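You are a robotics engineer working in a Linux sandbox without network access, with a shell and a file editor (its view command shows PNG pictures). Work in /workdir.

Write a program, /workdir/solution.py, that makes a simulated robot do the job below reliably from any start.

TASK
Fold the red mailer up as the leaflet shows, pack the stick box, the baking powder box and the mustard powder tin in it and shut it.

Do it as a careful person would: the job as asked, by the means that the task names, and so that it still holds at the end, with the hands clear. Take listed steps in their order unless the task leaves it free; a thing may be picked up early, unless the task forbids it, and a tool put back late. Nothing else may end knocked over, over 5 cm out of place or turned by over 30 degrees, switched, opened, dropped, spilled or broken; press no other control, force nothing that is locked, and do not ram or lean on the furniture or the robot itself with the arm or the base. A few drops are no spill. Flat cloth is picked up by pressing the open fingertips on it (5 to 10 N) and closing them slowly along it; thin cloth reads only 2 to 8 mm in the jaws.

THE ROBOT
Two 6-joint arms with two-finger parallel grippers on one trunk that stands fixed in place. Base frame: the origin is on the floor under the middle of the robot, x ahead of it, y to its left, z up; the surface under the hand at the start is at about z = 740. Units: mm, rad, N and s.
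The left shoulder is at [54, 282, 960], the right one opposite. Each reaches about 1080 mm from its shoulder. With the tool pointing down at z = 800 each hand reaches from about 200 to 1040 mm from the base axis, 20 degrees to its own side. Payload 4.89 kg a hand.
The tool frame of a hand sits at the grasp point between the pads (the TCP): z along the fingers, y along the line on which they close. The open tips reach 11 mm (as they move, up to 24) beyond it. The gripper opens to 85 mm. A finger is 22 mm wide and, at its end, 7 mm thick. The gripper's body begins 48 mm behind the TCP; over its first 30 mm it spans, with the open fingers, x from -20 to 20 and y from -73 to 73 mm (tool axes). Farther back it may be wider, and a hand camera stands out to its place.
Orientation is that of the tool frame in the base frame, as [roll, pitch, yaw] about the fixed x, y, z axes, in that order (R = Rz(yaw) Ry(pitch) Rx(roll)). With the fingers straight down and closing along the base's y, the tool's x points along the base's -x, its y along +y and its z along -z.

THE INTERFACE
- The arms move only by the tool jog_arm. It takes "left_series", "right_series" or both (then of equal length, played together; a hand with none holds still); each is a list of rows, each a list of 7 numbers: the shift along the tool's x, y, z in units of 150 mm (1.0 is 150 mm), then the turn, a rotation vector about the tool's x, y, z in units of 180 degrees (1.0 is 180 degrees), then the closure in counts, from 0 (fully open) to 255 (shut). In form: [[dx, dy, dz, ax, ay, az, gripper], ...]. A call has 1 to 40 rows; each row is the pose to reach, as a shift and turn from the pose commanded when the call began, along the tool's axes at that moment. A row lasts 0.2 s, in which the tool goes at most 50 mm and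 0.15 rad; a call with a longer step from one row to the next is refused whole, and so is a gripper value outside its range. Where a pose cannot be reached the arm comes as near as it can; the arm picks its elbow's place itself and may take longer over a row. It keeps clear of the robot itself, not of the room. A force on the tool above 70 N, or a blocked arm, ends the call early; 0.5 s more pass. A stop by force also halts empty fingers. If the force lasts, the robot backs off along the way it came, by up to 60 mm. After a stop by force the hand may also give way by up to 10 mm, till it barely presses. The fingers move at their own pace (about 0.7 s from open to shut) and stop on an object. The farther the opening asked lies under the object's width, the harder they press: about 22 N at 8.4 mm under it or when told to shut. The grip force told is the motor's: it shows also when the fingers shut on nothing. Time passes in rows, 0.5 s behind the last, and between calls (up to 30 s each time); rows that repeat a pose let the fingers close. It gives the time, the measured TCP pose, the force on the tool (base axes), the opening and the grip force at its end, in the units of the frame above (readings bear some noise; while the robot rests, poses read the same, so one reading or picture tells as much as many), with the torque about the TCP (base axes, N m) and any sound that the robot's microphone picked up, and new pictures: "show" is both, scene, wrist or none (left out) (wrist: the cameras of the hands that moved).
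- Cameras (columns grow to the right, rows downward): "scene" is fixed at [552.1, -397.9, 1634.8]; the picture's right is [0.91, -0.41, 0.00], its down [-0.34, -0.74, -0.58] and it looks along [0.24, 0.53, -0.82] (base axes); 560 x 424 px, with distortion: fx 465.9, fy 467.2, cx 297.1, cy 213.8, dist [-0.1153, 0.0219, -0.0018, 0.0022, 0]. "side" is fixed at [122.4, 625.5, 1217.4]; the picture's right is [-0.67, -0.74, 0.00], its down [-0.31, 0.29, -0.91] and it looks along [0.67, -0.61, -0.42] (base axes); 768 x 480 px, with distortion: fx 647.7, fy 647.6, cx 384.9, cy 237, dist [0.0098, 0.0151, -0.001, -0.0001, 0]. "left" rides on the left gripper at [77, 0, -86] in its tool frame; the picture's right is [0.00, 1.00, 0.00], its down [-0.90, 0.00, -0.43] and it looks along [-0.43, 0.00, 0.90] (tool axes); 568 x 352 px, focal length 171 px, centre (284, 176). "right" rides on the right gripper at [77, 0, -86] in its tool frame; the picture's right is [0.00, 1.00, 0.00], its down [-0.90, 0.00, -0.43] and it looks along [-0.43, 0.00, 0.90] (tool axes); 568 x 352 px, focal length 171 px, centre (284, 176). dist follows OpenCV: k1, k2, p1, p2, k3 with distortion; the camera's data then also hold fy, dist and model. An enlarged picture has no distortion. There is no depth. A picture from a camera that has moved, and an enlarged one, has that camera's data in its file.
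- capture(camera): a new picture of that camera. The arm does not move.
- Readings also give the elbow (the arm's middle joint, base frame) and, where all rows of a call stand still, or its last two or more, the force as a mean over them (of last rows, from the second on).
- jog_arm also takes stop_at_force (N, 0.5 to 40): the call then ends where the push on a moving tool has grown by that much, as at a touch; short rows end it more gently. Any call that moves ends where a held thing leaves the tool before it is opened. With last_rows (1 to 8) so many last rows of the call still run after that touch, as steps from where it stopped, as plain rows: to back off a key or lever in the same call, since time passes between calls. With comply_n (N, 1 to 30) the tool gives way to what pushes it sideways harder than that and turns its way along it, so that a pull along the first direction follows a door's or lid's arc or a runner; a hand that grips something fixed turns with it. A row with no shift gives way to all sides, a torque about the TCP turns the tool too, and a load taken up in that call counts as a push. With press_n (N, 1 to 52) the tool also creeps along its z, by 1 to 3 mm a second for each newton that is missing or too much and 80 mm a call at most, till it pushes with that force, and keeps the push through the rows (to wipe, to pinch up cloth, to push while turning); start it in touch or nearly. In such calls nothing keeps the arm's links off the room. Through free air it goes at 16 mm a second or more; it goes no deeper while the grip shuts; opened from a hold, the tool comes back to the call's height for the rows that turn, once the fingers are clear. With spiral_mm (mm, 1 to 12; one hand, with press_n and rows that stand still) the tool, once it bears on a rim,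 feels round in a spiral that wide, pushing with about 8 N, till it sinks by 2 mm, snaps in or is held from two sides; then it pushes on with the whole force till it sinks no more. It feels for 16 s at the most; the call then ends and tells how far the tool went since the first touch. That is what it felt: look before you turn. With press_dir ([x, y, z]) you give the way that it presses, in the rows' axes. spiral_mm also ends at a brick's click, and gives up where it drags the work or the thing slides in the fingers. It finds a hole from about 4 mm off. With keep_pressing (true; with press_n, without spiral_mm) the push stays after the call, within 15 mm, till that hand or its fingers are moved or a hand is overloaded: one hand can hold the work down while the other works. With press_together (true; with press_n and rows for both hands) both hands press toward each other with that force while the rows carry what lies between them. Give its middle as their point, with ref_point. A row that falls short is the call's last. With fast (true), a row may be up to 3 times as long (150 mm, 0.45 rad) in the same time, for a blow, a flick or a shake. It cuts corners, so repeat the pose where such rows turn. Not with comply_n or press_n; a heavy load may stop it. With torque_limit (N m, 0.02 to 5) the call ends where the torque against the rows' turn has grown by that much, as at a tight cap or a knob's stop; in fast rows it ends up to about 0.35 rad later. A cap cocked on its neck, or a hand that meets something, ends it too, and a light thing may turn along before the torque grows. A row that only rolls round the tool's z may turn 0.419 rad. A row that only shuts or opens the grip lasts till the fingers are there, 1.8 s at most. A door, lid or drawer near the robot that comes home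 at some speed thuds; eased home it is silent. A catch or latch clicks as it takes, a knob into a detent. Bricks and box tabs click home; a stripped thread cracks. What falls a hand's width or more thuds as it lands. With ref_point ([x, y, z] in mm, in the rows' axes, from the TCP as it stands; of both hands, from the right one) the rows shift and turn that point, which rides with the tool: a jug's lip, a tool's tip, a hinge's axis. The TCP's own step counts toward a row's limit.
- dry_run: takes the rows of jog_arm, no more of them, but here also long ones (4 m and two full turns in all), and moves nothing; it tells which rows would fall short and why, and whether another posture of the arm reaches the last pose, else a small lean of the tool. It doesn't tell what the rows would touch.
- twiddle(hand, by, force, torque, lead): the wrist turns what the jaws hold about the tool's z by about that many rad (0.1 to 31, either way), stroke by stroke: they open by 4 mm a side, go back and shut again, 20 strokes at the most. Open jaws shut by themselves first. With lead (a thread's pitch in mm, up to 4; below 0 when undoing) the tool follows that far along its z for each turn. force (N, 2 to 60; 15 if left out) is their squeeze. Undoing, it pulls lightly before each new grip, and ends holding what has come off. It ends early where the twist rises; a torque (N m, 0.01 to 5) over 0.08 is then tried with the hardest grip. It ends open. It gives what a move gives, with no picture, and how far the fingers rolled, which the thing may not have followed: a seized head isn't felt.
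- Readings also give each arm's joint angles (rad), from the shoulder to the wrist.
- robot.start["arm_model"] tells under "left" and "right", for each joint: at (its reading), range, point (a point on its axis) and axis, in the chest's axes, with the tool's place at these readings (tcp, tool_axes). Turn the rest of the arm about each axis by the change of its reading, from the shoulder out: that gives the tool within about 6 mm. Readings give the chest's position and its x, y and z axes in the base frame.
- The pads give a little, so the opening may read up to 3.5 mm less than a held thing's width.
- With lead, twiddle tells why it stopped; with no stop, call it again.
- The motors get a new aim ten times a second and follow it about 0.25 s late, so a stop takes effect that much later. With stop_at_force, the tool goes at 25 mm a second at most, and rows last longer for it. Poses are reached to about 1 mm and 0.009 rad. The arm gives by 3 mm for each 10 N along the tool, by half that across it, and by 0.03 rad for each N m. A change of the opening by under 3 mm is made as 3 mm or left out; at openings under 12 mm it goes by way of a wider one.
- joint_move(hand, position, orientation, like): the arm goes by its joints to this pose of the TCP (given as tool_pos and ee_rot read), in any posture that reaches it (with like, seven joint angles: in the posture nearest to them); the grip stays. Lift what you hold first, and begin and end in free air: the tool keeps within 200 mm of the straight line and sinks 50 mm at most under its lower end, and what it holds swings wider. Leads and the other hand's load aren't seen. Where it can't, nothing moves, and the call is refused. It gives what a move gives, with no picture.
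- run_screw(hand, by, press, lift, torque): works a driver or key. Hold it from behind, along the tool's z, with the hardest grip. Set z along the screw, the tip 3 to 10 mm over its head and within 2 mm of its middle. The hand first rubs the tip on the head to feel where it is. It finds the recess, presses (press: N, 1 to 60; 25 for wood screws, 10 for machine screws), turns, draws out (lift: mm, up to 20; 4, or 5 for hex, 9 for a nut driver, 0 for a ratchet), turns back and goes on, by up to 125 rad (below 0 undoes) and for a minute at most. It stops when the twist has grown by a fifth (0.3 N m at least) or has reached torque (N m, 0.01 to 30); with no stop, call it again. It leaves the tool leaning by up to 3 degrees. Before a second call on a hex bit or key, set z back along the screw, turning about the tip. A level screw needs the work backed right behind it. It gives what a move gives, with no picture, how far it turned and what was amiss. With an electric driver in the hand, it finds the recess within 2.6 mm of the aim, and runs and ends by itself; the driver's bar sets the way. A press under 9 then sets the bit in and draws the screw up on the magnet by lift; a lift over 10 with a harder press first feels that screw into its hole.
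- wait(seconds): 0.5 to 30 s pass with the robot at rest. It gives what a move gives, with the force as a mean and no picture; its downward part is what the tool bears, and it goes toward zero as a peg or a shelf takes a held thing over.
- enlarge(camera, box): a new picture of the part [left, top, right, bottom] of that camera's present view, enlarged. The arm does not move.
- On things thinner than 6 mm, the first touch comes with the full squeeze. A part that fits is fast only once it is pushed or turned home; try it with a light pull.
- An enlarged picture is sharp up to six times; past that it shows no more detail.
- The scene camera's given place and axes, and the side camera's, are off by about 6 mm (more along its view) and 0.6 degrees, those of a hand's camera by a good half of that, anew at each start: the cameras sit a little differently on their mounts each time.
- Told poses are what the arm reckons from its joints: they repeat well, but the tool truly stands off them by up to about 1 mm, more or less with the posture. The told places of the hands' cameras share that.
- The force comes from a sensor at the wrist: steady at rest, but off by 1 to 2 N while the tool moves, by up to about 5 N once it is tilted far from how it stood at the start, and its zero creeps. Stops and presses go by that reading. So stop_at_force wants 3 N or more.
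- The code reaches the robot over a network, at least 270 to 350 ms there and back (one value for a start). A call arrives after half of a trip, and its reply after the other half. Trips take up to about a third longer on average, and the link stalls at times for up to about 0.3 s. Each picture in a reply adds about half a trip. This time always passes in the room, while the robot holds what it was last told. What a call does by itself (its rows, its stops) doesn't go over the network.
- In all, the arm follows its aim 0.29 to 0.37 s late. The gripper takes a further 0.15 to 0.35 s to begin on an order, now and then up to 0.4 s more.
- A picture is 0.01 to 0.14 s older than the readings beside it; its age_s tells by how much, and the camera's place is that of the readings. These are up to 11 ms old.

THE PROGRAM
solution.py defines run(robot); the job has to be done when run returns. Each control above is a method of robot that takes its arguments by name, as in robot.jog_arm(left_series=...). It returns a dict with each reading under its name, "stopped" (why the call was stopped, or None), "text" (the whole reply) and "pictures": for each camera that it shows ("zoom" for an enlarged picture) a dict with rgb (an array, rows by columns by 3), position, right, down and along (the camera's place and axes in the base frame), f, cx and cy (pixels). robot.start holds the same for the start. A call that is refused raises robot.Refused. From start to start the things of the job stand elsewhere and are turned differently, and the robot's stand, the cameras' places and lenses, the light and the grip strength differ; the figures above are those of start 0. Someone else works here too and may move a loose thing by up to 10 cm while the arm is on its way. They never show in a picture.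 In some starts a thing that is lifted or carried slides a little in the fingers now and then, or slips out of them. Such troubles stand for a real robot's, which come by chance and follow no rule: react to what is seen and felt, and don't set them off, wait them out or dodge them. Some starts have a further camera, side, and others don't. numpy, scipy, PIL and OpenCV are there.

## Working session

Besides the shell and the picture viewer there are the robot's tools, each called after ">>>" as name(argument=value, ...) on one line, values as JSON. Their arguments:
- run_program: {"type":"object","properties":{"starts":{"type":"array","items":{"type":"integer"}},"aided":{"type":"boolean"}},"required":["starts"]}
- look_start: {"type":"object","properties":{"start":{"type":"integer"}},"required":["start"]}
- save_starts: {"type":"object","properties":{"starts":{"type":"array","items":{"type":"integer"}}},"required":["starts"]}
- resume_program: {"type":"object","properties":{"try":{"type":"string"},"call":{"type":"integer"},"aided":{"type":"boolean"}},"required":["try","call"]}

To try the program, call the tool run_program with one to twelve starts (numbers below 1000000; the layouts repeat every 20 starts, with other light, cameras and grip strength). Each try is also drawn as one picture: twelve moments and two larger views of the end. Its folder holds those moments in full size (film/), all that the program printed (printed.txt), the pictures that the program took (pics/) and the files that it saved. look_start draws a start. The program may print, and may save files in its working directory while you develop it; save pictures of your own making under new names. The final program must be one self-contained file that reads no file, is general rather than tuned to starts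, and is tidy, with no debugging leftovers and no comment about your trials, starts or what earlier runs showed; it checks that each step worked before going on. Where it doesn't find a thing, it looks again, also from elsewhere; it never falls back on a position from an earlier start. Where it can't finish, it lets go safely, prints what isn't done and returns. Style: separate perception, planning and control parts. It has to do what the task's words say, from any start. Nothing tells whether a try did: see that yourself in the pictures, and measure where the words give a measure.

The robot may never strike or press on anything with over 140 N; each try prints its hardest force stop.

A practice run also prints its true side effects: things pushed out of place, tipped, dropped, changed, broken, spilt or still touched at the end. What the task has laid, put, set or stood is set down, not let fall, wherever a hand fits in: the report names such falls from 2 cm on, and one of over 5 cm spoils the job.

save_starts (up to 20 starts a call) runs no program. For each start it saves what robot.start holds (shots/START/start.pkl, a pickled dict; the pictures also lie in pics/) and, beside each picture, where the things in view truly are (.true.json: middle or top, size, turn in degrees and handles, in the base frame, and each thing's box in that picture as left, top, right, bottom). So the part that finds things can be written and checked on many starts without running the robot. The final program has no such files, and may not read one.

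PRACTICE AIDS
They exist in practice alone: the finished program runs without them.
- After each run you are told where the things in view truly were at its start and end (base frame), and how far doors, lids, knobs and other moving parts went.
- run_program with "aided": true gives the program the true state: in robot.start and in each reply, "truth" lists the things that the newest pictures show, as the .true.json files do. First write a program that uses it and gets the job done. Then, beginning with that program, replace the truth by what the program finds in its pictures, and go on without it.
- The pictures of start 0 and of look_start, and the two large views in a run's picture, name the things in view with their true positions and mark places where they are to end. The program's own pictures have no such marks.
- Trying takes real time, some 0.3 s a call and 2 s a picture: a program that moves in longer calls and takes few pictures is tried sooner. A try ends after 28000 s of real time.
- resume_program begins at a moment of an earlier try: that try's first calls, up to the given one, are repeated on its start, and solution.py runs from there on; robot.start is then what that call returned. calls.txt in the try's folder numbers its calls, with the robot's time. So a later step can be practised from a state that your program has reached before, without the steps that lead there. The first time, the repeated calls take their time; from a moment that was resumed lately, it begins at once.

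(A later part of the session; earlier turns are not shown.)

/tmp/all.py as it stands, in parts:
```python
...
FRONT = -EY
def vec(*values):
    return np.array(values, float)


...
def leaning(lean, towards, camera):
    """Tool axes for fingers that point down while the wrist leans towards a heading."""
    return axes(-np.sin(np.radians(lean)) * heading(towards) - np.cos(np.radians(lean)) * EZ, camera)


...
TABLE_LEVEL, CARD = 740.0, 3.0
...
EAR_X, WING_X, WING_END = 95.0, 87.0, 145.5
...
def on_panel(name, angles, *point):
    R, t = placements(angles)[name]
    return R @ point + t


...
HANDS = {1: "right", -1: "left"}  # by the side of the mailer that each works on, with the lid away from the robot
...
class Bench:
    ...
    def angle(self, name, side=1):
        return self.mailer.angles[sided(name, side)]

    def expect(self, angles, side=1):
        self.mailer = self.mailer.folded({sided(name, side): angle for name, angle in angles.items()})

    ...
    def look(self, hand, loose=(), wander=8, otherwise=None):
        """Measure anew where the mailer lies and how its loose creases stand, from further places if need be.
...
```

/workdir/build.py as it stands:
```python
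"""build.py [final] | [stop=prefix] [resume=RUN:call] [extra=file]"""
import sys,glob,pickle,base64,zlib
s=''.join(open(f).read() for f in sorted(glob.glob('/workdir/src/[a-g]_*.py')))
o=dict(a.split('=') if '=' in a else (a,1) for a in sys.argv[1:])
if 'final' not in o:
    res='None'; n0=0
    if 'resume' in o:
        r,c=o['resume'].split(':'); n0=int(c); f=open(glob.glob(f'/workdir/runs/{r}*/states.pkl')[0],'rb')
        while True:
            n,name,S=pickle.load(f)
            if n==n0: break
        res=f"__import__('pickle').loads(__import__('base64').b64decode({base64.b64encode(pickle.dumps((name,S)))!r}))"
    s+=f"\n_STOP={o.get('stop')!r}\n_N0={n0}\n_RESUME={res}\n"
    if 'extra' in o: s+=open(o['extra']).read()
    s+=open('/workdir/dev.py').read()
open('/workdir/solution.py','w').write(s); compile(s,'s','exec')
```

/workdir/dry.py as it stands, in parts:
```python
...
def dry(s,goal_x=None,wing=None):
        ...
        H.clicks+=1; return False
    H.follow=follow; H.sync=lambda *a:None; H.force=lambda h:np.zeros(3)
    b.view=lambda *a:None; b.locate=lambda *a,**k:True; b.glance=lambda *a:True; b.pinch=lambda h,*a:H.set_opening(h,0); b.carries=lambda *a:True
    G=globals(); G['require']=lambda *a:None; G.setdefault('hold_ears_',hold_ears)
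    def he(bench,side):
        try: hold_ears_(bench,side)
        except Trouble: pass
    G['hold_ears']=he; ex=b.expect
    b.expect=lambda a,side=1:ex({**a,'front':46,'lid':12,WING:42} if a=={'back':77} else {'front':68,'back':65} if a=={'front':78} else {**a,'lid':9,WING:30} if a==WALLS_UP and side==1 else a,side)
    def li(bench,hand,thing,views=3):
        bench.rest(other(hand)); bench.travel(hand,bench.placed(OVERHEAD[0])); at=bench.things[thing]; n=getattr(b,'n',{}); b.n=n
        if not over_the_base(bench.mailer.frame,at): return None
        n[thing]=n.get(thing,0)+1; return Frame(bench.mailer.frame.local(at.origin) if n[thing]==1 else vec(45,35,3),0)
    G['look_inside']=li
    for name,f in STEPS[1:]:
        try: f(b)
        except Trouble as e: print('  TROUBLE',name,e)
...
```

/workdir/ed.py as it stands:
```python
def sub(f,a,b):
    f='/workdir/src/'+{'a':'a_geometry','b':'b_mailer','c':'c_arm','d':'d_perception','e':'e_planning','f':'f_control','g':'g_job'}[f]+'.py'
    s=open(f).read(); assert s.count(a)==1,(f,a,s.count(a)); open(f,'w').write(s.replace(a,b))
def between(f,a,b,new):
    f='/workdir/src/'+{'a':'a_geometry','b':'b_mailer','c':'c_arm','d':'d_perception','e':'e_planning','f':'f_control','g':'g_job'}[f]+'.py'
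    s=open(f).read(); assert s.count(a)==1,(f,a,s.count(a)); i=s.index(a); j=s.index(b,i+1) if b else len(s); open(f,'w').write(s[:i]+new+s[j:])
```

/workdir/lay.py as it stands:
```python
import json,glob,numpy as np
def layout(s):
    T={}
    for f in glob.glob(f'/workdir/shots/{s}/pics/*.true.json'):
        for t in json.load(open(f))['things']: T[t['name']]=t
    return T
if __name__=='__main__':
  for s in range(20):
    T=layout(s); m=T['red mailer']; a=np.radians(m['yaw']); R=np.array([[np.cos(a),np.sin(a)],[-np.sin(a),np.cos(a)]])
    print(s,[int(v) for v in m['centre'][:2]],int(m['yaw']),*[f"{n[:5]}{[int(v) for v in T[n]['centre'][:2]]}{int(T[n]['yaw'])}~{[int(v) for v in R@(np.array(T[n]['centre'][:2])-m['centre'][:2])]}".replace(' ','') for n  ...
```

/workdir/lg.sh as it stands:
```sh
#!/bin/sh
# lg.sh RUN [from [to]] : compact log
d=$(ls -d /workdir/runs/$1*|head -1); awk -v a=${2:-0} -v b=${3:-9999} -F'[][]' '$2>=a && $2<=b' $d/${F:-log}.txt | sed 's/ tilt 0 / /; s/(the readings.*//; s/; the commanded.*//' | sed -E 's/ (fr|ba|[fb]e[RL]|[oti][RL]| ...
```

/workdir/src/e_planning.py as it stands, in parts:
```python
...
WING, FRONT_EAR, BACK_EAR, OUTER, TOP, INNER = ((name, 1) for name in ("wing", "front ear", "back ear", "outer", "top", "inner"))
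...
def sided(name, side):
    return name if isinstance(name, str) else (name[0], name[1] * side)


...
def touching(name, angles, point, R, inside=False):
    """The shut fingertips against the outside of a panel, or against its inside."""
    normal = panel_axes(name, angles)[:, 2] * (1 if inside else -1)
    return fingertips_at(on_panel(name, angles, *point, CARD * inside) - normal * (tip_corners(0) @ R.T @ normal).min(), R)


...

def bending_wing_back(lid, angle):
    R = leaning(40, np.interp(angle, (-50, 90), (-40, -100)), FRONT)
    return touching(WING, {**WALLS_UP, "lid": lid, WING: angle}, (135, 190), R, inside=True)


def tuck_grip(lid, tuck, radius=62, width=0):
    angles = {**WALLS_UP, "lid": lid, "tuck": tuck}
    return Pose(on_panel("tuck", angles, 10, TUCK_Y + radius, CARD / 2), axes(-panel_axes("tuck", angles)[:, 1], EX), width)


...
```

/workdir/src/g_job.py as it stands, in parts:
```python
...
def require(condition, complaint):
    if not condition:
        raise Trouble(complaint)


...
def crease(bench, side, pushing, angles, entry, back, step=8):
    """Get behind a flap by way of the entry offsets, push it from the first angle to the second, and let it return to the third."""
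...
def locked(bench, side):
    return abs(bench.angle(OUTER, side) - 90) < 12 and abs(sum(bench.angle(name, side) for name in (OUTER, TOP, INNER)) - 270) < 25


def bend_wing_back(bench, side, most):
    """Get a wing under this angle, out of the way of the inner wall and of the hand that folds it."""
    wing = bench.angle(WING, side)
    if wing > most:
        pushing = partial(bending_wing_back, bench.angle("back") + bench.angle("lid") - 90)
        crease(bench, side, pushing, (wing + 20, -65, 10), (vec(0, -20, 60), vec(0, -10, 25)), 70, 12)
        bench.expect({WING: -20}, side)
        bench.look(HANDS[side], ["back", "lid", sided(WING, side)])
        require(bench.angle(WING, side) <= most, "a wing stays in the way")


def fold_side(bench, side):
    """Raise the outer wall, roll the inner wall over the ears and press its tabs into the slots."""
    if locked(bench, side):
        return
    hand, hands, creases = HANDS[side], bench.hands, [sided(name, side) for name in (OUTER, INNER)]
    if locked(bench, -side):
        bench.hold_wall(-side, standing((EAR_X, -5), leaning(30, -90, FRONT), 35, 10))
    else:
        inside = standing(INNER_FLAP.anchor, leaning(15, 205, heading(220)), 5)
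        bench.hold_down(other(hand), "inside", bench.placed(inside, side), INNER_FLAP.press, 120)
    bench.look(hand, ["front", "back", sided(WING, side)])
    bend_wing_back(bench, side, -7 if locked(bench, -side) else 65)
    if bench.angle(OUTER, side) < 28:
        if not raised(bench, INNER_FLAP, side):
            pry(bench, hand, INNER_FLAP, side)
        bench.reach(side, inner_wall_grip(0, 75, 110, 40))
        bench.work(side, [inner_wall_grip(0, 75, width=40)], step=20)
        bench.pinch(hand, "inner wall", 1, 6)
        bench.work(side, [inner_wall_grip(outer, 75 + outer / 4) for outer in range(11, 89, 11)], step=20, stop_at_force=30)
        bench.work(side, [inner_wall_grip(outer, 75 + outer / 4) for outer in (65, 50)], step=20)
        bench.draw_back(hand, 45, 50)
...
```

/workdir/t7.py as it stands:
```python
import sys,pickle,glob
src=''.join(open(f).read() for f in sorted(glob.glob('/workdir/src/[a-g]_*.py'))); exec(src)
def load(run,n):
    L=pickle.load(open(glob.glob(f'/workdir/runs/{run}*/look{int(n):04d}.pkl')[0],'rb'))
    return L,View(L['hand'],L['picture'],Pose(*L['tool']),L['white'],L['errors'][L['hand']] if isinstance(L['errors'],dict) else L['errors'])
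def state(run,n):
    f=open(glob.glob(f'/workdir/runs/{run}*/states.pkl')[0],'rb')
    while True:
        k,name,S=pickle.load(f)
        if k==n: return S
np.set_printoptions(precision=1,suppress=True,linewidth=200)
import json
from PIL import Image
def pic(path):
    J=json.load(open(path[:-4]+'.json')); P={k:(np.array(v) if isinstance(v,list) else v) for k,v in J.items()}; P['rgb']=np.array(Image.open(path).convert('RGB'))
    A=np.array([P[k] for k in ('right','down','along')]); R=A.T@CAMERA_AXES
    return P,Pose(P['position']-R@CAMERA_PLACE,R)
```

```bash
cd /workdir && ./lg.sh 067_start8 230 275; F=calls_log W=230 ./lg.sh 067_start8 236 275
```

```text
[234] ===== fold the side walls
[234] > fold_side 1
[234] > fold_side -1
[234] > hold_wall 1
[237] pinch side wall 9.7 [0.1 -2.2 -0.1]
[239] LOOK l sup 0.73 mis 0.020 0.5s at [607.8 2. -90.5] err [-0.2 0. 0.5] li=9/8/94 wR=18/18 feL=83 beL=84 
[239] > bend_wing_back -1 -7
[239] > crease -1 70 12
[246] LOOK l sup 0.83 mis 0.000 0.6s at [607.9 2.1 -90.7] err [-1.1 0.1 0.3] ba=86/87 wR=18/18 feL=82 beL=85 
[246] TROUBLE bend_wing_back a wing stays in the way
[246] TROUBLE fold_side a wing stays in the way
[246] > recover
[236] r 3 [95.6 -17.3 61.5] F [2.1 -0.1 -0.2] w 30.4 [608, 2, 741] -90.0 0 li=8 tR=94 iR=86 wR=18
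[237] r 2 [95.7 -17.2 61.5] F [2.2 0.1 -0.1] w 9.7 [608, 2, 742] -90.0 0 li=8 tR=94 wR=18
[238] l 18 [-164.3 5.9 251.8] F [0.4 -1.7 0.5] w 84.8 [608, 2, 741] -91.0 0 li=8 tR=94 wR=18
[240] l 10 [-133.7 -14.8 208.9] F [0.6 -1.2 1.3] w 0.0 [608, 2, 742] -91.0 0 li=8 tR=94 wR=18
[241] l 4 [-133.5 5.8 148.8] F [0.9 -1.2 2.3] w 0.0 [608, 2, 742] -91.0 0 tR=94 wR=18 feL=82 beL=83
[242] l 24 [-126.1 77.5 158.9] F [-2.1 -3.6 2.1] w 0.0 [611, 1, 743] -92.0 1 ba=85 li=-12 wR=18 beL=83 wL=-10
[243] l 10 [-139.1 13.9 150.5] F [-0.1 -1.2 1.1] w 0.0 [609, 2, 742] -91.0 0 wR=18 feL=82 beL=83
[244] l 2 [-157.3 -27.2 203.5] F [0.7 -1. 1.3] w 0.0 [608, 2, 742] -91.0 0 wR=18 feL=82
[245] l 10 [-165.6 6.1 251.8] F [0.1 -1.2 0.7] w 84.8 [609, 2, 742] -91.0 0 wR=18
```

```bash
cd /workdir && python3 - <<'E'
from ed import *
between('g','def bend_wing_back(bench, side, most):','def fold_side(bench, side):','''def clear_the_wing(bench, side):
    """Bend a wing and the lid back, out of the way of the inner wall and of the hand that folds it."""
    def bend_back(pushing, name, angles, rest):
        crease(bench, side, partial(pushing, bench.mailer.angles), angles, (vec(0, -20, 60), vec(0, -10, 25)), 70, 12)
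        bench.expect({name: rest}, side)
        bench.look(HANDS[side], ["back", "lid", sided(WING, side)])

    upright = locked(bench, -side)
    if bench.angle(WING, side) > (22 if upright else 65):
        bend_back(bending_wing, WING, (bench.angle(WING, side) + 20, -55, 10), 0)
    if upright and wing_room(bench.mailer.angles, side) < 3:
        lid = bench.angle("lid")
        most = 2 * min(lid, 0) - 1.5 * max(bench.angle(WING, side), 0) - 24
        bend_back(bending_lid, "lid", (lid + 12, most, lid + 5), most / 2 + 8)
        require(wing_room(bench.mailer.angles, side) > 1, "a wing stays in the way")


''')
sub('g','''    bend_wing_back(bench, side, -7 if locked(bench, -side) else 65)
''','''    clear_the_wing(bench, side)
''')
between('e','def bending_wing_back(lid, angle):','def tuck_grip','''def wing_room(angles, side):
    """How far a wing's tip keeps behind the inner wall that has to pass it."""
    return on_panel(sided(WING, side), angles, side * WING_END, 173, CARD)[1] - 54


def bending_wing(angles, angle):
    R = leaning(40, np.interp(angle, (-50, 90), (-40, -100)), FRONT)
    return touching(WING, {**angles, WING: angle}, (135, 190), R, inside=True)


def bending_lid(angles, angle):
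    return touching("lid", {**angles, "lid": angle}, (45, 205), leaning(45, -65, FRONT), inside=True)


''')
E
sed -i 's/bend_wing_back/clear_the_wing/' dev.py; sed -i "s/{\*\*a,'lid':9,WING:30} if a==WALLS_UP/{**a,'lid':9,WING:30} if a==WALLS_UP/" dry.py; python3 dry.py 8 5 0; python3 build.py stop="pack" resume=064_start8:234
```

```text
8 x 590 back 906.0
    place_the_blank/raise_a_flap/hold_down:1345 [ 63. 172. 395.   6.]
    place_the_blank/raise_a_flap/hold_down:1348 [ 71. 177. 395.   6.]
    place_the_blank/raise_a_flap/hold_down:1350 [ 71. 177. 395.   6.]
    raise_the_walls/crease:1559 [ 27. 110. 154.   5.]
    raise_the_walls/crease:1560 [ 27. 110.  84. -17.]
    raise_the_walls/crease:1561 [ 61. 186.  84.  -7.]
    turn_in_the_ears/crease:1559 [ 56. 233. 314.   1.]
    turn_in_the_ears/crease:1560 [ 56. 233. 228.   0.]
    turn_in_the_ears/crease:1561 [ 57. 297. 228.   0.]
    fold_the_sides/fold_side/pry:1498 [232. 320.  69.   7.]
    clear_the_wing/bend_back/crease:1560 [190. 323.  72. -29.]
    clear_the_wing/bend_back/crease:1561 [198. 323.  76. -29.]
    fold_wings_and_tuck:1733 [127. 248. 100. -18.]
    fold_wings_and_tuck/draw_back:1734 [131. 288. 107.  -0.]
    pack/put_in/lower:1429 [190. 314. 328.  -3.]
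    pack_the_things/pack/put_in:1776 [204. 312. 328.  -3.]
    pack_the_things/pack/put_in:1778 [186. 319. 329.   5.]
    pack_the_things/pack:1798 [226. 352. 330.   9.]
    pack_the_things/pack:1799 [202. 322. 333.   9.]
    pack_the_things/pack:1800 [187. 336. 345.   7.]
5 x 474 back 774.0
    place_the_blank/raise_a_flap/hold_down:1345 [ 72. 237. 423.   6.]
    place_the_blank/raise_a_flap/hold_down:1348 [100. 237. 423.   6.]
    place_the_blank/raise_a_flap/hold_down:1350 [100. 237. 423.   6.]
    raise_the_walls/crease:1559 [ 27.  94. 154.   5.]
    raise_the_walls/crease:1560 [ 27.  94.  84. -17.]
    raise_the_walls/crease:1561 [ 60. 170.  84.  -7.]
    turn_in_the_ears/crease:1559 [  3. 217. 314.   1.]
    turn_in_the_ears/crease:1560 [ 10. 217. 228.   0.]
    turn_in_the_ears/crease:1561 [ 57. 281. 228.   0.]
    fold_the_sides/fold_side/pry:1498 [120. 304.  69.   7.]
    fold_the_sides/fold_side/travel:1678 [ -1. 325. 133.  50.]
    fold_the_sides/fold_side:1679 [  3. 317. 104.  43.]
    clear_the_wing/bend_back/crease:1560 [101. 307.  72. -29.]
    clear_the_wing/bend_back/crease:1561 [108. 307.  76. -29.]
    fold_wings_and_tuck:1733 [214. 232. 100. -18.]
    fold_wings_and_tuck/draw_back:1734 [215. 272. 107.  -0.]
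    pack/put_in/lower:1429 [225. 298. 281.  -3.]
    pack_the_things/pack/put_in:1776 [225. 296. 292.  -3.]
    pack_the_things/pack/put_in:1778 [235. 303. 281.   5.]
    pack_the_things/pack:1798 [235. 336. 269.   9.]
    pack_the_things/pack:1799 [233. 306. 276.   9.]
    pack_the_things/pack:1800 [248. 320. 289.   7.]
0 x 636 back 1026.0
    place_the_blank/raise_a_flap/hold_down:1345 [ 59. 230. 436.   6.]
    place_the_blank/raise_a_flap/hold_down:1348 [ 74. 236. 436.   6.]
    place_the_blank/raise_a_flap/hold_down:1350 [ 74. 236. 436.   6.]
    raise_the_walls/crease:1559 [ 27. 184. 154.   5.]
    raise_the_walls/crease:1560 [ 27. 184.  84. -17.]
    raise_the_walls/crease:1561 [ 61. 260.  84.  -7.]
    raise_the_walls/crease/draw_back:1562 [  5. 239. 153.  27.]
    raise_the_walls/look/travel:1288 [  5. 239. 170.  78.]
    turn_in_the_ears/crease:1559 [ 56. 307. 314.   1.]
    turn_in_the_ears/crease:1560 [ 56. 307. 228.   0.]
    turn_in_the_ears/crease:1561 [ 57. 371. 228.   0.]
    fold_the_sides/fold_side/pry:1498 [277. 394.  69.   7.]
    clear_the_wing/bend_back/crease:1560 [227. 397.  72. -29.]
    clear_the_wing/bend_back/crease:1561 [236. 397.  76. -29.]
    fold_wings_and_tuck:1733 [ 90. 322. 100. -18.]
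    fold_wings_and_tuck/draw_back:1734 [ 95. 362. 107.  -0.]
    pack/put_in/lower:1429 [156. 388. 336.  -3.]
    pack_the_things/pack/put_in:1776 [169. 386. 336.  -3.]
    pack_the_things/pack/put_in:1778 [152. 393. 336.   5.]
    pack_the_things/pack:1798 [191. 426. 338.   9.]
    pack_the_things/pack:1799 [165. 396. 341.   9.]
    pack_the_things/pack:1800 [150. 410. 352.   7.]
    shut_the_lid/travel:1820 [  5. 340. 148.  51.]
```

>>> resume_program(try="064_start8", call=234, aided=true)

```text
start 8: the program ran to its end; ended at 807 s after 80 calls; force stops 0; side effects: gift box left side is still touched; gift box left inner is still touched; picture: runs/068_start8/film.png
truly, at the start (base frame, mm): red mailer middle [647.0, -104.0, 741.0], turned -55.0 degrees; stick box middle [589.0, 214.0, 749.0], turned 1.0 degrees; red mailer inside top [650.0, -101.0, 743.0], turned -55.0 degrees; baking powder box middle [758.0, -394.0, 749.0], turned -166.0 degrees; mustard powder tin middle [709.0, -494.0, 749.0], turned -107.0 degrees; red mailer left inner wall middle [529.0, 64.0, 741.0], turned to 0.0 degrees (shut 90.0, open 0.0); red mailer left back ear middle [651.0, 45.0, 741.0], turned to 0.0 degrees (shut 90.0, open 0.0); red mailer left wall top middle [550.0, 34.0, 741.0], turned to 0.0 degrees (shut 90.0, open 0.0); red mailer right front ear middle [644.0, -253.0, 741.0], turned to -0.0 degrees (shut 90.0, open 0.0); red mailer left outer wall middle [571.0, 4.0, 741.0], turned to -0.0 degrees (shut 90.0, open 0.0); red mailer left lid wing middle [729.0, 90.0, 741.0], turned to 0.0 degrees (shut 90.0, open 0.0); red mailer right inner wall middle [765.0, -272.0, 741.0], turned to 0.0 degrees (shut 90.0, open 0.0); red mailer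 right wall top middle [744.0, -242.0, 741.0], turned to 0.0 degrees (shut 90.0, open 0.0); red mailer left front ear middle [506.0, -57.0, 741.0], turned to -0.0 degrees (shut 90.0, open 0.0); red mailer right outer wall middle [723.0, -212.0, 741.0], turned to -0.0 degrees (shut 90.0, open 0.0); red mailer back wall middle [721.0, -52.0, 741.0], turned to -0.0 degrees (shut 90.0, open 0.0)
truly, at the end (base frame, mm): red mailer middle [608.0, 2.0, 742.0], turned -90.0 degrees; stick box middle [596.0, 325.0, 749.0], turned 0.0 degrees; red mailer inside top [612.0, 2.0, 743.0], turned -90.0 degrees; baking powder box middle [758.0, -394.0, 749.0], turned -166.0 degrees; mustard powder tin middle [709.0, -494.0, 749.0], turned -107.0 degrees; red mailer left wall top middle [609.0, 97.0, 808.0], turned to 92.5 degrees (shut 90.0, open 0.0); red mailer left front ear middle [578.0, 98.0, 774.0], turned to 89.5 degrees (shut 90.0, open 0.0); red mailer left inner wall middle [609.0, 94.0, 775.0], turned to 87.9 degrees (shut 90.0, open 0.0); red mailer left outer wall middle [609.0, 101.0, 775.0], turned to 89.6 degrees (shut 90.0, open 0.0); red mailer left back ear middle [641.0, 97.0, 774.0], turned to 89.5 degrees (shut 90.0, open 0.0); red mailer front wall middle [552.0, 3.0, 775.0], turned to 89.6 degrees (shut 90.0, open 0.0); red mailer left lid wing middle [675.0, 90.0, 868.0], turned to 87.8 degrees (shut 90.0, open 0.0); red mailer back wall middle [665.0, 2.0, 775.0], turned to 89.5 degrees (shut 90.0, open 0.0); red mailer lid middle [695.0, 1.0, 855.0], turned to -31.8 degrees (shut 90.0, open 0.0); red mailer right lid wing middle [673.0, -86.0, 868.0], turned to 88.8 degrees (shut 90.0, open 0.0); red mailer right inner wall middle [608.0, -89.0,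 775.0], turned to 88.2 degrees (shut 90.0, open 0.0)
truly, parts that move: red mailer left inner wall turns from 90 (shut) to 0 (open) degrees: 0 at the start, 0 to 137.4 on the way, 87.9 at the end; red mailer left back ear turns from 90 (shut) to 0 (open) degrees: 0 at the start, 0 to 90.1 on the way, 89.5 at the end; red mailer left wall top turns from 90 (shut) to 0 (open) degrees: 0 at the start, -2.2 to 94.2 on the way, 92.5 at the end; red mailer right front ear turns from 90 (shut) to 0 (open) degrees: -0 at the start, -0 to 89.5 on the way, 89.5 at the end; red mailer left outer wall turns from 90 (shut) to 0 (open) degrees: -0 at the start, -0 to 90.4 on the way, 89.6 at the end; red mailer left lid wing turns from 90 (shut) to 0 (open) degrees: 0 at the start, -1.5 to 167.5 on the way, 87.8 at the end; red mailer right inner wall turns from 90 (shut) to 0 (open) degrees: 0 at the start, 0 to 88.2 on the way, 88.2 at the end; red mailer right wall top turns from 90 (shut) to 0 (open) degrees: 0 at the start, 0 to 93.6 on the way, 91.2 at the end
```

```bash
cd /workdir && ./lg.sh 068_start8 230 375; F=calls_log W=230 ./lg.sh 068_start8 239 246
```

```text
[234] ===== fold the side walls
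[234] > fold_side 1
[234] > fold_side -1
[234] > hold_wall 1
[237] pinch side wall 9.7 [0.2 -2.1 -0.1]
[239] LOOK l sup 0.77 mis 0.000 0.6s at [607.9 2.9 -90.5] err [-0.1 -0.1 0.5] li=9/8/94 wR=18/18 feL=82/82 beL=84 
[239] > clear_the_wing -1
[239] > crease -1 70 12
[246] LOOK l sup 0.84 mis 0.000 0.5s at [608.3 2.6 -90.6] err [-0.7 0.6 0.4] ba=86/87 wR=19/18 feL=81/82 beL=84 
[246] > pry left ('inner', 1) -1
[257] LOOK l sup 0.81 mis 0.000 0.5s at [608. 2.2 -90.5] err [0. 0.2 0.5] wR=19/18 feL=81/82 beL=84 tL=12 iL=61 
[260] pinch inner wall 2.7 [-0.7 1.9 0.4]
[266] LOOK l sup 0.84 mis 0.000 0.5s at [608. 1.7 -90.6] err [-1. -0.3 0.4] wR=19/18 feL=83 beL=83 oL=40 tL=6 iL=34/39 
[273] pinch doubled wall 9.2 [-0.1 1.8 2.7]
[279] heard: click, click
[284] LOOK l sup 0.85 mis 0.000 0.6s at [607.8 2.4 -90.4] err [-0.2 -0.6 -0.4] wR=19/18/86 
[284] ===== fold the wings and the tuck flap
[284] > hold_wall 1
[285] LOOK l sup 0.85 mis 0.000 0.5s at [607.7 2.6 -90.4] err [-0.3 -0.4 -0.4] wR=19/18/86 
[285] > crease -1 60 12
[292] LOOK l sup 0.87 mis 0.000 0.5s at [607.6 2.3 -90.4] err [-0.4 -0.7 0.6] wR=18/18 
[294] > hold_wall -1
[297] pinch side wall 9.7 [-0.9 -0.6 1.4]
[299] LOOK r sup 0.84 mis 0.000 0.5s at [608. 2.3 -90.7] err [0. 0.3 -0.7] wR=18/18 
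[299] > crease 1 60 12
[306] LOOK r sup 0.83 mis 0.001 0.5s at [608.4 2.9 -90.7] err [-0.6 0.9 -0.7] 
[306] > hold_wall -1
[309] pinch tuck flap 2.7 [-0.9 -2.3 -1.1]
[314] LOOK r sup 0.85 mis 0.001 0.5s at [608.2 2.9 -90.7] err [0.2 0.9 -0.7] li=-33/-32 tu=41 
[314] ===== pack the things
[240] l 10 [-52.3 -16.9 217.7] F [0.2 -0.7 0.9] w 0.0 [608, 2, 742] -91.0 0 li=8 tR=94 wR=18 feL=82
[241] l 4 [-51.9 3.8 157.7] F [0.4 -1.5 1.9] w 0.0 [608, 3, 742] -91.0 0 li=8 tR=94 wR=18 beL=83
[242] l 24 [-52.4 71. 162. ] F [-0.2 -3.4 3.3] w 0.0 [609, 2, 742] -91.0 0 ba=85 li=-16 wR=18 beL=83
[243] l 10 [-52.1 13.8 162.5] F [0.6 -1.1 1.8] w 0.0 [609, 2, 742] -91.0 0 wR=18 beL=83
[244] l 2 [-73.2 -31.5 210.9] F [1.1 -1. 1.3] w 0.0 [609, 2, 742] -91.0 0 wR=18 feL=82
[245] l 10 [-165.4 5.2 251.8] F [0.1 -1.3 0.5] w 84.8 [609, 2, 742] -91.0 0 wR=18 feL=82
```

```bash
cd /workdir
python3 build.py
```

```text
(no output)
```

>>> run_program(starts=[1,2,3,10,11,12], aided=true)

```text
start 1: the program ran to its end; ended at 1138 s after 436 calls; force stops 0; side effects: none; picture: runs/069_start1/film.png
truly, at the start (base frame, mm): red mailer middle [507.0, 129.0, 741.0], turned -93.0 degrees; stick box middle [669.0, 334.0, 749.0], turned -110.0 degrees; red mailer inside top [511.0, 129.0, 743.0], turned -93.0 degrees; baking powder box middle [622.0, -176.0, 749.0], turned 2.0 degrees; mustard powder tin middle [499.0, -178.0, 749.0], turned 60.0 degrees; red mailer left back ear middle [602.0, 244.0, 741.0], turned to 0.0 degrees (shut 90.0, open 0.0); red mailer left lid wing middle [691.0, 231.0, 741.0], turned to 0.0 degrees (shut 90.0, open 0.0); red mailer left wall top middle [516.0, 298.0, 741.0], turned to 0.0 degrees (shut 90.0, open 0.0); red mailer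 left outer wall middle [514.0, 261.0, 741.0], turned to -0.0 degrees (shut 90.0, open 0.0); red mailer left inner wall middle [518.0, 334.0, 741.0], turned to 0.0 degrees (shut 90.0, open 0.0); red mailer right inner wall middle [495.0, -75.0, 741.0], turned to 0.0 degrees (shut 90.0, open 0.0); red mailer back wall middle [597.0, 124.0, 741.0], turned to -0.0 degrees (shut 90.0, open 0.0); red mailer right lid wing middle [679.0, 8.0, 741.0], turned to 0.0 degrees (shut 90.0, open 0.0); red mailer lid middle [685.0, 119.0, 741.0], turned to -0.0 degrees (shut 90.0, open 0.0); red mailer right back ear middle [589.0, 5.0, 741.0], turned to 0.0 degrees (shut 90.0, open 0.0); red mailer right wall top middle [497.0, -39.0, 741.0], turned to 0.0 degrees (shut 90.0, open 0.0)
truly, at the end (base frame, mm): red mailer middle [534.0, -3.0, 741.0], turned -91.0 degrees; stick box middle [563.0, -8.0, 752.0], turned 89.0 degrees; red mailer inside top [538.0, -3.0, 743.0], turned -91.0 degrees; baking powder box middle [514.0, -51.0, 752.0], turned 88.0 degrees; mustard powder tin middle [514.0, 31.0, 752.0], turned 75.0 degrees
truly, parts that move: red mailer left back ear turns from 90 (shut) to 0 (open) degrees: 0 at the start, -16.2 to 160 on the way, 89.5 at the end; red mailer left lid wing turns from 90 (shut) to 0 (open) degrees: 0 at the start, -2.4 to 171.8 on the way, 90.5 at the end; red mailer left wall top turns from 90 (shut) to 0 (open) degrees: 0 at the start, -2.2 to 93.9 on the way, 89.6 at the end; red mailer left outer wall turns from 90 (shut) to 0 (open) degrees: -0 at the start, -0 to 90.5 on the way, 89.6 at the end; red mailer left inner wall turns from 90 (shut) to 0 (open) degrees: 0 at the start, 0 to 137.6 on the way, 89.8 at the end; red mailer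 right inner wall turns from 90 (shut) to 0 (open) degrees: 0 at the start, 0 to 136.8 on the way, 89.7 at the end; red mailer back wall turns from 90 (shut) to 0 (open) degrees: -0 at the start, -0.1 to 146.7 on the way, 91.1 at the end; red mailer right lid wing turns from 90 (shut) to 0 (open) degrees: 0 at the start, -0.3 to 171.1 on the way, 89.1 at the end
pack the things: the baking powder box lies in the lid's way
The mailer is folded, packed and shut.

start 2: the program ran to its end; ended at 1077 s after 417 calls; force stops 0; side effects: none; picture: runs/069_start2/film.png
truly, at the start (base frame, mm): red mailer middle [572.0, 24.0, 741.0], turned 70.0 degrees; stick box middle [536.0, 350.0, 749.0], turned 67.0 degrees; red mailer inside top [568.0, 25.0, 743.0], turned 70.0 degrees; baking powder box middle [435.0, -341.0, 749.0], turned -1.0 degrees; mustard powder tin middle [566.0, -306.0, 749.0], turned -156.0 degrees; red mailer right wall top middle [630.0, 182.0, 741.0], turned to 0.0 degrees (shut 90.0, open 0.0); red mailer right inner wall middle [643.0, 216.0, 741.0], turned to 0.0 degrees (shut 90.0, open 0.0); red mailer right outer wall middle [618.0, 148.0, 741.0], turned to -0.0 degrees (shut 90.0, open 0.0); red mailer right back ear middle [530.0, 167.0, 741.0], turned to 0.0 degrees (shut 90.0, open 0.0); red mailer right front ear middle [697.0, 106.0, 741.0], turned to -0.0 degrees (shut 90.0, open 0.0); red mailer right lid wing middle [443.0, 190.0, 741.0], turned to 0.0 degrees (shut 90.0, open 0.0); red mailer back wall middle [487.0, 55.0, 741.0], turned to -0.0 degrees (shut 90.0, open 0.0); red mailer front wall middle [656.0, -7.0, 741.0], turned to 0.0 degrees (shut 90.0, open 0.0); red mailer lid middle [405.0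, 85.0, 741.0], turned to -0.0 degrees (shut 90.0, open 0.0); red mailer left front ear middle [614.0, -120.0, 741.0], turned to -0.0 degrees (shut 90.0, open 0.0); mailer leaflet middle [942.0, 55.0, 873.0], turned -89.0 degrees
truly, at the end (base frame, mm): red mailer middle [528.0, 6.0, 741.0], turned -91.0 degrees; stick box middle [560.0, 1.0, 752.0], turned -92.0 degrees; red mailer inside top [532.0, 6.0, 743.0], turned -91.0 degrees; baking powder box middle [505.0, -39.0, 752.0], turned 87.0 degrees; mustard powder tin middle [508.0, 43.0, 752.0], turned -151.0 degrees
truly, parts that move: red mailer right wall top turns from 90 (shut) to 0 (open) degrees: 0 at the start, -2.2 to 94.6 on the way, 90.4 at the end; red mailer right inner wall turns from 90 (shut) to 0 (open) degrees: 0 at the start, 0 to 137 on the way, 89 at the end; red mailer right outer wall turns from 90 (shut) to 0 (open) degrees: -0 at the start, -0 to 91.8 on the way, 89.6 at the end; red mailer right back ear turns from 90 (shut) to 0 (open) degrees: 0 at the start, -17.7 to 158.3 on the way, 89.5 at the end; red mailer right front ear turns from 90 (shut) to 0 (open) degrees: -0 at the start, -11.7 to 163.6 on the way, 89.5 at the end; red mailer right lid wing turns from 90 (shut) to 0 (open) degrees: 0 at the start, 0 to 170.2 on the way, 89.1 at the end; red mailer back wall turns from 90 (shut) to 0 (open) degrees: -0 at the start, -0.1 to 146.6 on the way, 91 at the end; red mailer front wall turns from 90 (shut) to 0 (open) degrees: 0 at the start, 0 to 144.7 on the way, 89.4 at the end
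The mailer is folded, packed and shut.

start 3: the program ran to its end; ended at 1122 s after 433 calls; force stops 0; side effects: none; picture: runs/069_start3/film.png
truly, at the start (base frame, mm): red mailer middle [589.0, -41.0, 741.0], turned -79.0 degrees; stick box middle [727.0, 240.0, 749.0], turned 179.0 degrees; red mailer inside top [593.0, -40.0, 743.0], turned -79.0 degrees; baking powder box middle [676.0, -363.0, 749.0], turned -67.0 degrees; mustard powder tin middle [510.0, -275.0, 749.0], turned 58.0 degrees; red mailer right inner wall middle [627.0, -243.0, 741.0], turned to 0.0 degrees (shut 90.0, open 0.0); red mailer left inner wall middle [550.0, 160.0, 741.0], turned to 0.0 degrees (shut 90.0, open 0.0); red mailer right front ear middle [524.0, -176.0, 741.0], turned to -0.0 degrees (shut 90.0, open 0.0); red mailer left back ear middle [653.0, 94.0, 741.0], turned to 0.0 degrees (shut 90.0, open 0.0); red mailer right wall top middle [621.0, -207.0, 741.0], turned to 0.0 degrees (shut 90.0, open 0.0); red mailer left wall top middle [557.0, 125.0, 741.0], turned to 0.0 degrees (shut 90.0, open 0.0); red mailer left lid wing middle [743.0, 102.0, 741.0], turned to 0.0 degrees (shut 90.0, open 0.0); red mailer left outer wall middle [564.0, 89.0, 741.0], turned to -0.0 degrees (shut 90.0, open 0.0); red mailer right outer wall middle [614.0, -171.0, 741.0], turned to -0.0 degrees (shut 90.0, open 0.0); red mailer left front ear middle [479.0, 60.0, 741.0], turned to -0.0 degrees (shut 90.0, open 0.0); red mailer right back ear middle [698.0, -142.0, 741.0], turned to 0.0 degrees (shut 90.0, open 0.0)
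truly, at the end (base frame, mm): red mailer middle [606.0, -8.0, 741.0], turned -92.0 degrees; stick box middle [638.0, -14.0, 752.0], turned 88.0 degrees; red mailer inside top [610.0, -8.0, 743.0], turned -92.0 degrees; baking powder box middle [583.0, -57.0, 752.0], turned -93.0 degrees; mustard powder tin middle [589.0, 27.0, 752.0], turned 63.0 degrees
truly, parts that move: red mailer right inner wall turns from 90 (shut) to 0 (open) degrees: 0 at the start, 0 to 136.6 on the way, 87.9 at the end; red mailer left inner wall turns from 90 (shut) to 0 (open) degrees: 0 at the start, 0 to 137.3 on the way, 91.3 at the end; red mailer right front ear turns from 90 (shut) to 0 (open) degrees: -0 at the start, -11.5 to 161.7 on the way, 89.5 at the end; red mailer left back ear turns from 90 (shut) to 0 (open) degrees: 0 at the start, -16.1 to 161.2 on the way, 89.5 at the end; red mailer right wall top turns from 90 (shut) to 0 (open) degrees: 0 at the start, -2.2 to 94.4 on the way, 91.5 at the end; red mailer left wall top turns from 90 (shut) to 0 (open) degrees: 0 at the start, -2.2 to 94.7 on the way, 88 at the end; red mailer left lid wing turns from 90 (shut) to 0 (open) degrees: 0 at the start, 0 to 168.8 on the way, 88.9 at the end; red mailer left outer wall turns from 90 (shut) to 0 (open) degrees: -0 at the start, -0 to 91.6 on the way, 89.6 at the end
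The mailer is folded, packed and shut.

start 10: the program ran to its end; ended at 1176 s after 456 calls; force stops 0; side effects: none; picture: runs/069_start10/film.png
truly, at the start (base frame, mm): red mailer middle [683.0, -107.0, 741.0], turned -67.0 degrees; stick box middle [745.0, 204.0, 749.0], turned 34.0 degrees; red mailer inside top [687.0, -106.0, 743.0], turned -67.0 degrees; baking powder box middle [738.0, -502.0, 749.0], turned 108.0 degrees; mustard powder tin middle [885.0, -354.0, 749.0], turned -176.0 degrees; red mailer left wall top middle [618.0, 48.0, 741.0], turned to 0.0 degrees (shut 90.0, open 0.0); red mailer left inner wall middle [604.0, 82.0, 741.0], turned to 0.0 degrees (shut 90.0, open 0.0); red mailer left outer wall middle [632.0, 14.0, 741.0], turned to -0.0 degrees (shut 90.0, open 0.0); red mailer left back ear middle [718.0, 38.0, 741.0], turned to 0.0 degrees (shut 90.0, open 0.0); red mailer left front ear middle [555.0, -31.0, 741.0], turned to -0.0 degrees (shut 90.0, open 0.0); red mailer left lid wing middle [804.0, 65.0, 741.0], turned to 0.0 degrees (shut 90.0, open 0.0); red mailer back wall middle [766.0, -73.0, 741.0], turned to -0.0 degrees (shut 90.0, open 0.0); red mailer front wall middle [600.0, -142.0, 741.0], turned to 0.0 degrees (shut 90.0, open 0.0); red mailer right front ear middle [647.0, -252.0, 741.0], turned to -0.0 degrees (shut 90.0, open 0.0); red mailer right inner wall middle [762.0, -297.0, 741.0], turned to 0.0 degrees (shut 90.0, open 0.0); red mailer lid middle [848.0, -39.0, 741.0], turned to -0.0 degrees (shut 90.0, open 0.0)
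truly, at the end (base frame, mm): red mailer middle [612.0, 4.0, 741.0], turned -90.0 degrees; stick box middle [644.0, -3.0, 752.0], turned -90.0 degrees; red mailer inside top [616.0, 4.0, 743.0], turned -90.0 degrees; baking powder box middle [591.0, -45.0, 752.0], turned 89.0 degrees; mustard powder tin middle [591.0, 37.0, 752.0], turned -159.0 degrees
truly, parts that move: red mailer left wall top turns from 90 (shut) to 0 (open) degrees: 0 at the start, -2.3 to 94.4 on the way, 89.7 at the end; red mailer left inner wall turns from 90 (shut) to 0 (open) degrees: 0 at the start, 0 to 137.1 on the way, 89.7 at the end; red mailer left outer wall turns from 90 (shut) to 0 (open) degrees: -0 at the start, -0 to 90.5 on the way, 89.6 at the end; red mailer left back ear turns from 90 (shut) to 0 (open) degrees: 0 at the start, -15.2 to 160.4 on the way, 89.5 at the end; red mailer left front ear turns from 90 (shut) to 0 (open) degrees: -0 at the start, -11.4 to 161.2 on the way, 89.5 at the end; red mailer left lid wing turns from 90 (shut) to 0 (open) degrees: 0 at the start, -2.2 to 167.9 on the way, 89.1 at the end; red mailer back wall turns from 90 (shut) to 0 (open) degrees: -0 at the start, -0.1 to 146.9 on the way, 91.1 at the end; red mailer front wall turns from 90 (shut) to 0 (open) degrees: 0 at the start, 0 to 144 on the way, 89.2 at the end
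clear the way: the fingers missed the stick box
The mailer is folded, packed and shut.

start 11: the program ran to its end; ended at 1153 s after 431 calls; force stops 0; side effects: none; picture: runs/069_start11/film.png
truly, at the start (base frame, mm): red mailer middle [641.0, -108.0, 741.0], turned 22.0 degrees; stick box middle [614.0, 343.0, 749.0], turned -33.0 degrees; red mailer inside top [640.0, -104.0, 743.0], turned 22.0 degrees; baking powder box middle [683.0, -405.0, 749.0], turned -168.0 degrees; mustard powder tin middle [684.0, -307.0, 749.0], turned 41.0 degrees; red mailer left front ear middle [562.0, -235.0, 741.0], turned to -0.0 degrees (shut 90.0, open 0.0); red mailer tuck flap middle [544.0, 137.0, 741.0], turned to -0.0 degrees (shut 90.0, open 0.0); red mailer lid middle [575.0, 58.0, 741.0], turned to -0.0 degrees (shut 90.0, open 0.0); red mailer front wall middle [674.0, -191.0, 741.0], turned to 0.0 degrees (shut 90.0, open 0.0); red mailer right lid wing middle [679.0, 99.0, 741.0], turned to 0.0 degrees (shut 90.0, open 0.0); red mailer left lid wing middle [471.0, 16.0, 741.0], turned to 0.0 degrees (shut 90.0, open 0.0); red mailer left outer wall middle [518.0, -157.0, 741.0], turned to -0.0 degrees (shut 90.0, open 0.0); red mailer left wall top middle [484.0, -170.0, 741.0], turned to 0.0 degrees (shut 90.0, open 0.0); red mailer left inner wall middle [450.0, -184.0, 741.0], turned to 0.0 degrees (shut 90.0, open 0.0); red mailer back wall middle [608.0, -24.0, 741.0], turned to -0.0 degrees (shut 90.0, open 0.0); red mailer right back ear middle [720.0, 19.0, 741.0], turned to 0.0 degrees (shut 90.0, open 0.0)
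truly, at the end (base frame, mm): red mailer middle [575.0, -11.0, 741.0], turned -90.0 degrees; stick box middle [604.0, -18.0, 752.0], turned -90.0 degrees; red mailer inside top [579.0, -11.0, 743.0], turned -90.0 degrees; baking powder box middle [553.0, -58.0, 752.0], turned -91.0 degrees; mustard powder tin middle [556.0, 23.0, 752.0], turned 46.0 degrees
truly, parts that move: red mailer left front ear turns from 90 (shut) to 0 (open) degrees: -0 at the start, -12.5 to 162.5 on the way, 89.5 at the end; red mailer tuck flap turns from 90 (shut) to 0 (open) degrees: -0 at the start, -0 to 113.7 on the way, 88.3 at the end; red mailer lid turns from 90 (shut) to 0 (open) degrees: -0 at the start, -35.1 to 91.4 on the way, 91.3 at the end; red mailer front wall turns from 90 (shut) to 0 (open) degrees: 0 at the start, 0 to 144.7 on the way, 89.3 at the end; red mailer right lid wing turns from 90 (shut) to 0 (open) degrees: 0 at the start, -1.9 to 168.4 on the way, 89.1 at the end; red mailer left lid wing turns from 90 (shut) to 0 (open) degrees: 0 at the start, -4.3 to 167.7 on the way, 89.1 at the end; red mailer left outer wall turns from 90 (shut) to 0 (open) degrees: -0 at the start, -0 to 90.5 on the way, 89.6 at the end; red mailer left wall top turns from 90 (shut) to 0 (open) degrees: 0 at the start, -2.1 to 94.7 on the way, 88.4 at the end
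pack the things: the baking powder box lies in the lid's way
pack the things: the baking powder box lies in the lid's way
pack the things: the baking powder box lies in the lid's way
The mailer is folded, packed and shut.

start 12: the program ran to its end; ended at 1154 s after 446 calls; force stops 0; side effects: none; picture: runs/069_start12/film.png
truly, at the start (base frame, mm): red mailer middle [656.0, 76.0, 741.0], turned -56.0 degrees; stick box middle [678.0, 383.0, 749.0], turned 174.0 degrees; red mailer inside top [659.0, 79.0, 743.0], turned -56.0 degrees; baking powder box middle [615.0, -249.0, 749.0], turned 87.0 degrees; mustard powder tin middle [546.0, -409.0, 749.0], turned -151.0 degrees; red mailer left back ear middle [663.0, 226.0, 741.0], turned to 0.0 degrees (shut 90.0, open 0.0); red mailer left lid wing middle [742.0, 268.0, 741.0], turned to 0.0 degrees (shut 90.0, open 0.0); red mailer left wall top middle [562.0, 217.0, 741.0], turned to 0.0 degrees (shut 90.0, open 0.0); red mailer left inner wall middle [542.0, 247.0, 741.0], turned to 0.0 degrees (shut 90.0, open 0.0); red mailer left outer wall middle [582.0, 186.0, 741.0], turned to -0.0 degrees (shut 90.0, open 0.0); red mailer right front ear middle [648.0, -73.0, 741.0], turned to -0.0 degrees (shut 90.0, open 0.0); red mailer back wall middle [731.0, 126.0, 741.0], turned to -0.0 degrees (shut 90.0, open 0.0); red mailer lid middle [804.0, 175.0, 741.0], turned to -0.0 degrees (shut 90.0, open 0.0); red mailer right inner wall middle [769.0, -94.0, 741.0], turned to 0.0 degrees (shut 90.0, open 0.0); red mailer left front ear middle [515.0, 127.0, 741.0], turned to -0.0 degrees (shut 90.0, open 0.0); red mailer right wall top middle [749.0, -64.0, 741.0], turned to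 0.0 degrees (shut 90.0, open 0.0)
truly, at the end (base frame, mm): red mailer middle [609.0, 4.0, 741.0], turned -90.0 degrees; stick box middle [642.0, 0.0, 752.0], turned 90.0 degrees; red mailer inside top [613.0, 4.0, 743.0], turned -90.0 degrees; baking powder box middle [590.0, -46.0, 752.0], turned 89.0 degrees; mustard powder tin middle [590.0, 38.0, 752.0], turned -125.0 degrees
truly, parts that move: red mailer left back ear turns from 90 (shut) to 0 (open) degrees: 0 at the start, -15.9 to 161 on the way, 89.5 at the end; red mailer left lid wing turns from 90 (shut) to 0 (open) degrees: 0 at the start, -2 to 168.8 on the way, 88.9 at the end; red mailer left wall top turns from 90 (shut) to 0 (open) degrees: 0 at the start, -2.3 to 94.2 on the way, 89.9 at the end; red mailer left inner wall turns from 90 (shut) to 0 (open) degrees: 0 at the start, 0 to 137.2 on the way, 89.5 at the end; red mailer left outer wall turns from 90 (shut) to 0 (open) degrees: -0 at the start, -0 to 90.5 on the way, 89.6 at the end; red mailer right front ear turns from 90 (shut) to 0 (open) degrees: -0 at the start, -11.5 to 162.2 on the way, 89.5 at the end; red mailer back wall turns from 90 (shut) to 0 (open) degrees: -0 at the start, -0.1 to 147 on the way, 91.1 at the end; red mailer lid turns from 90 (shut) to 0 (open) degrees: -0 at the start, -35.3 to 78.5 on the way, 77.9 at the end
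pack the things: the baking powder box slipped out of the fingers
The mailer is folded, packed and shut.
```

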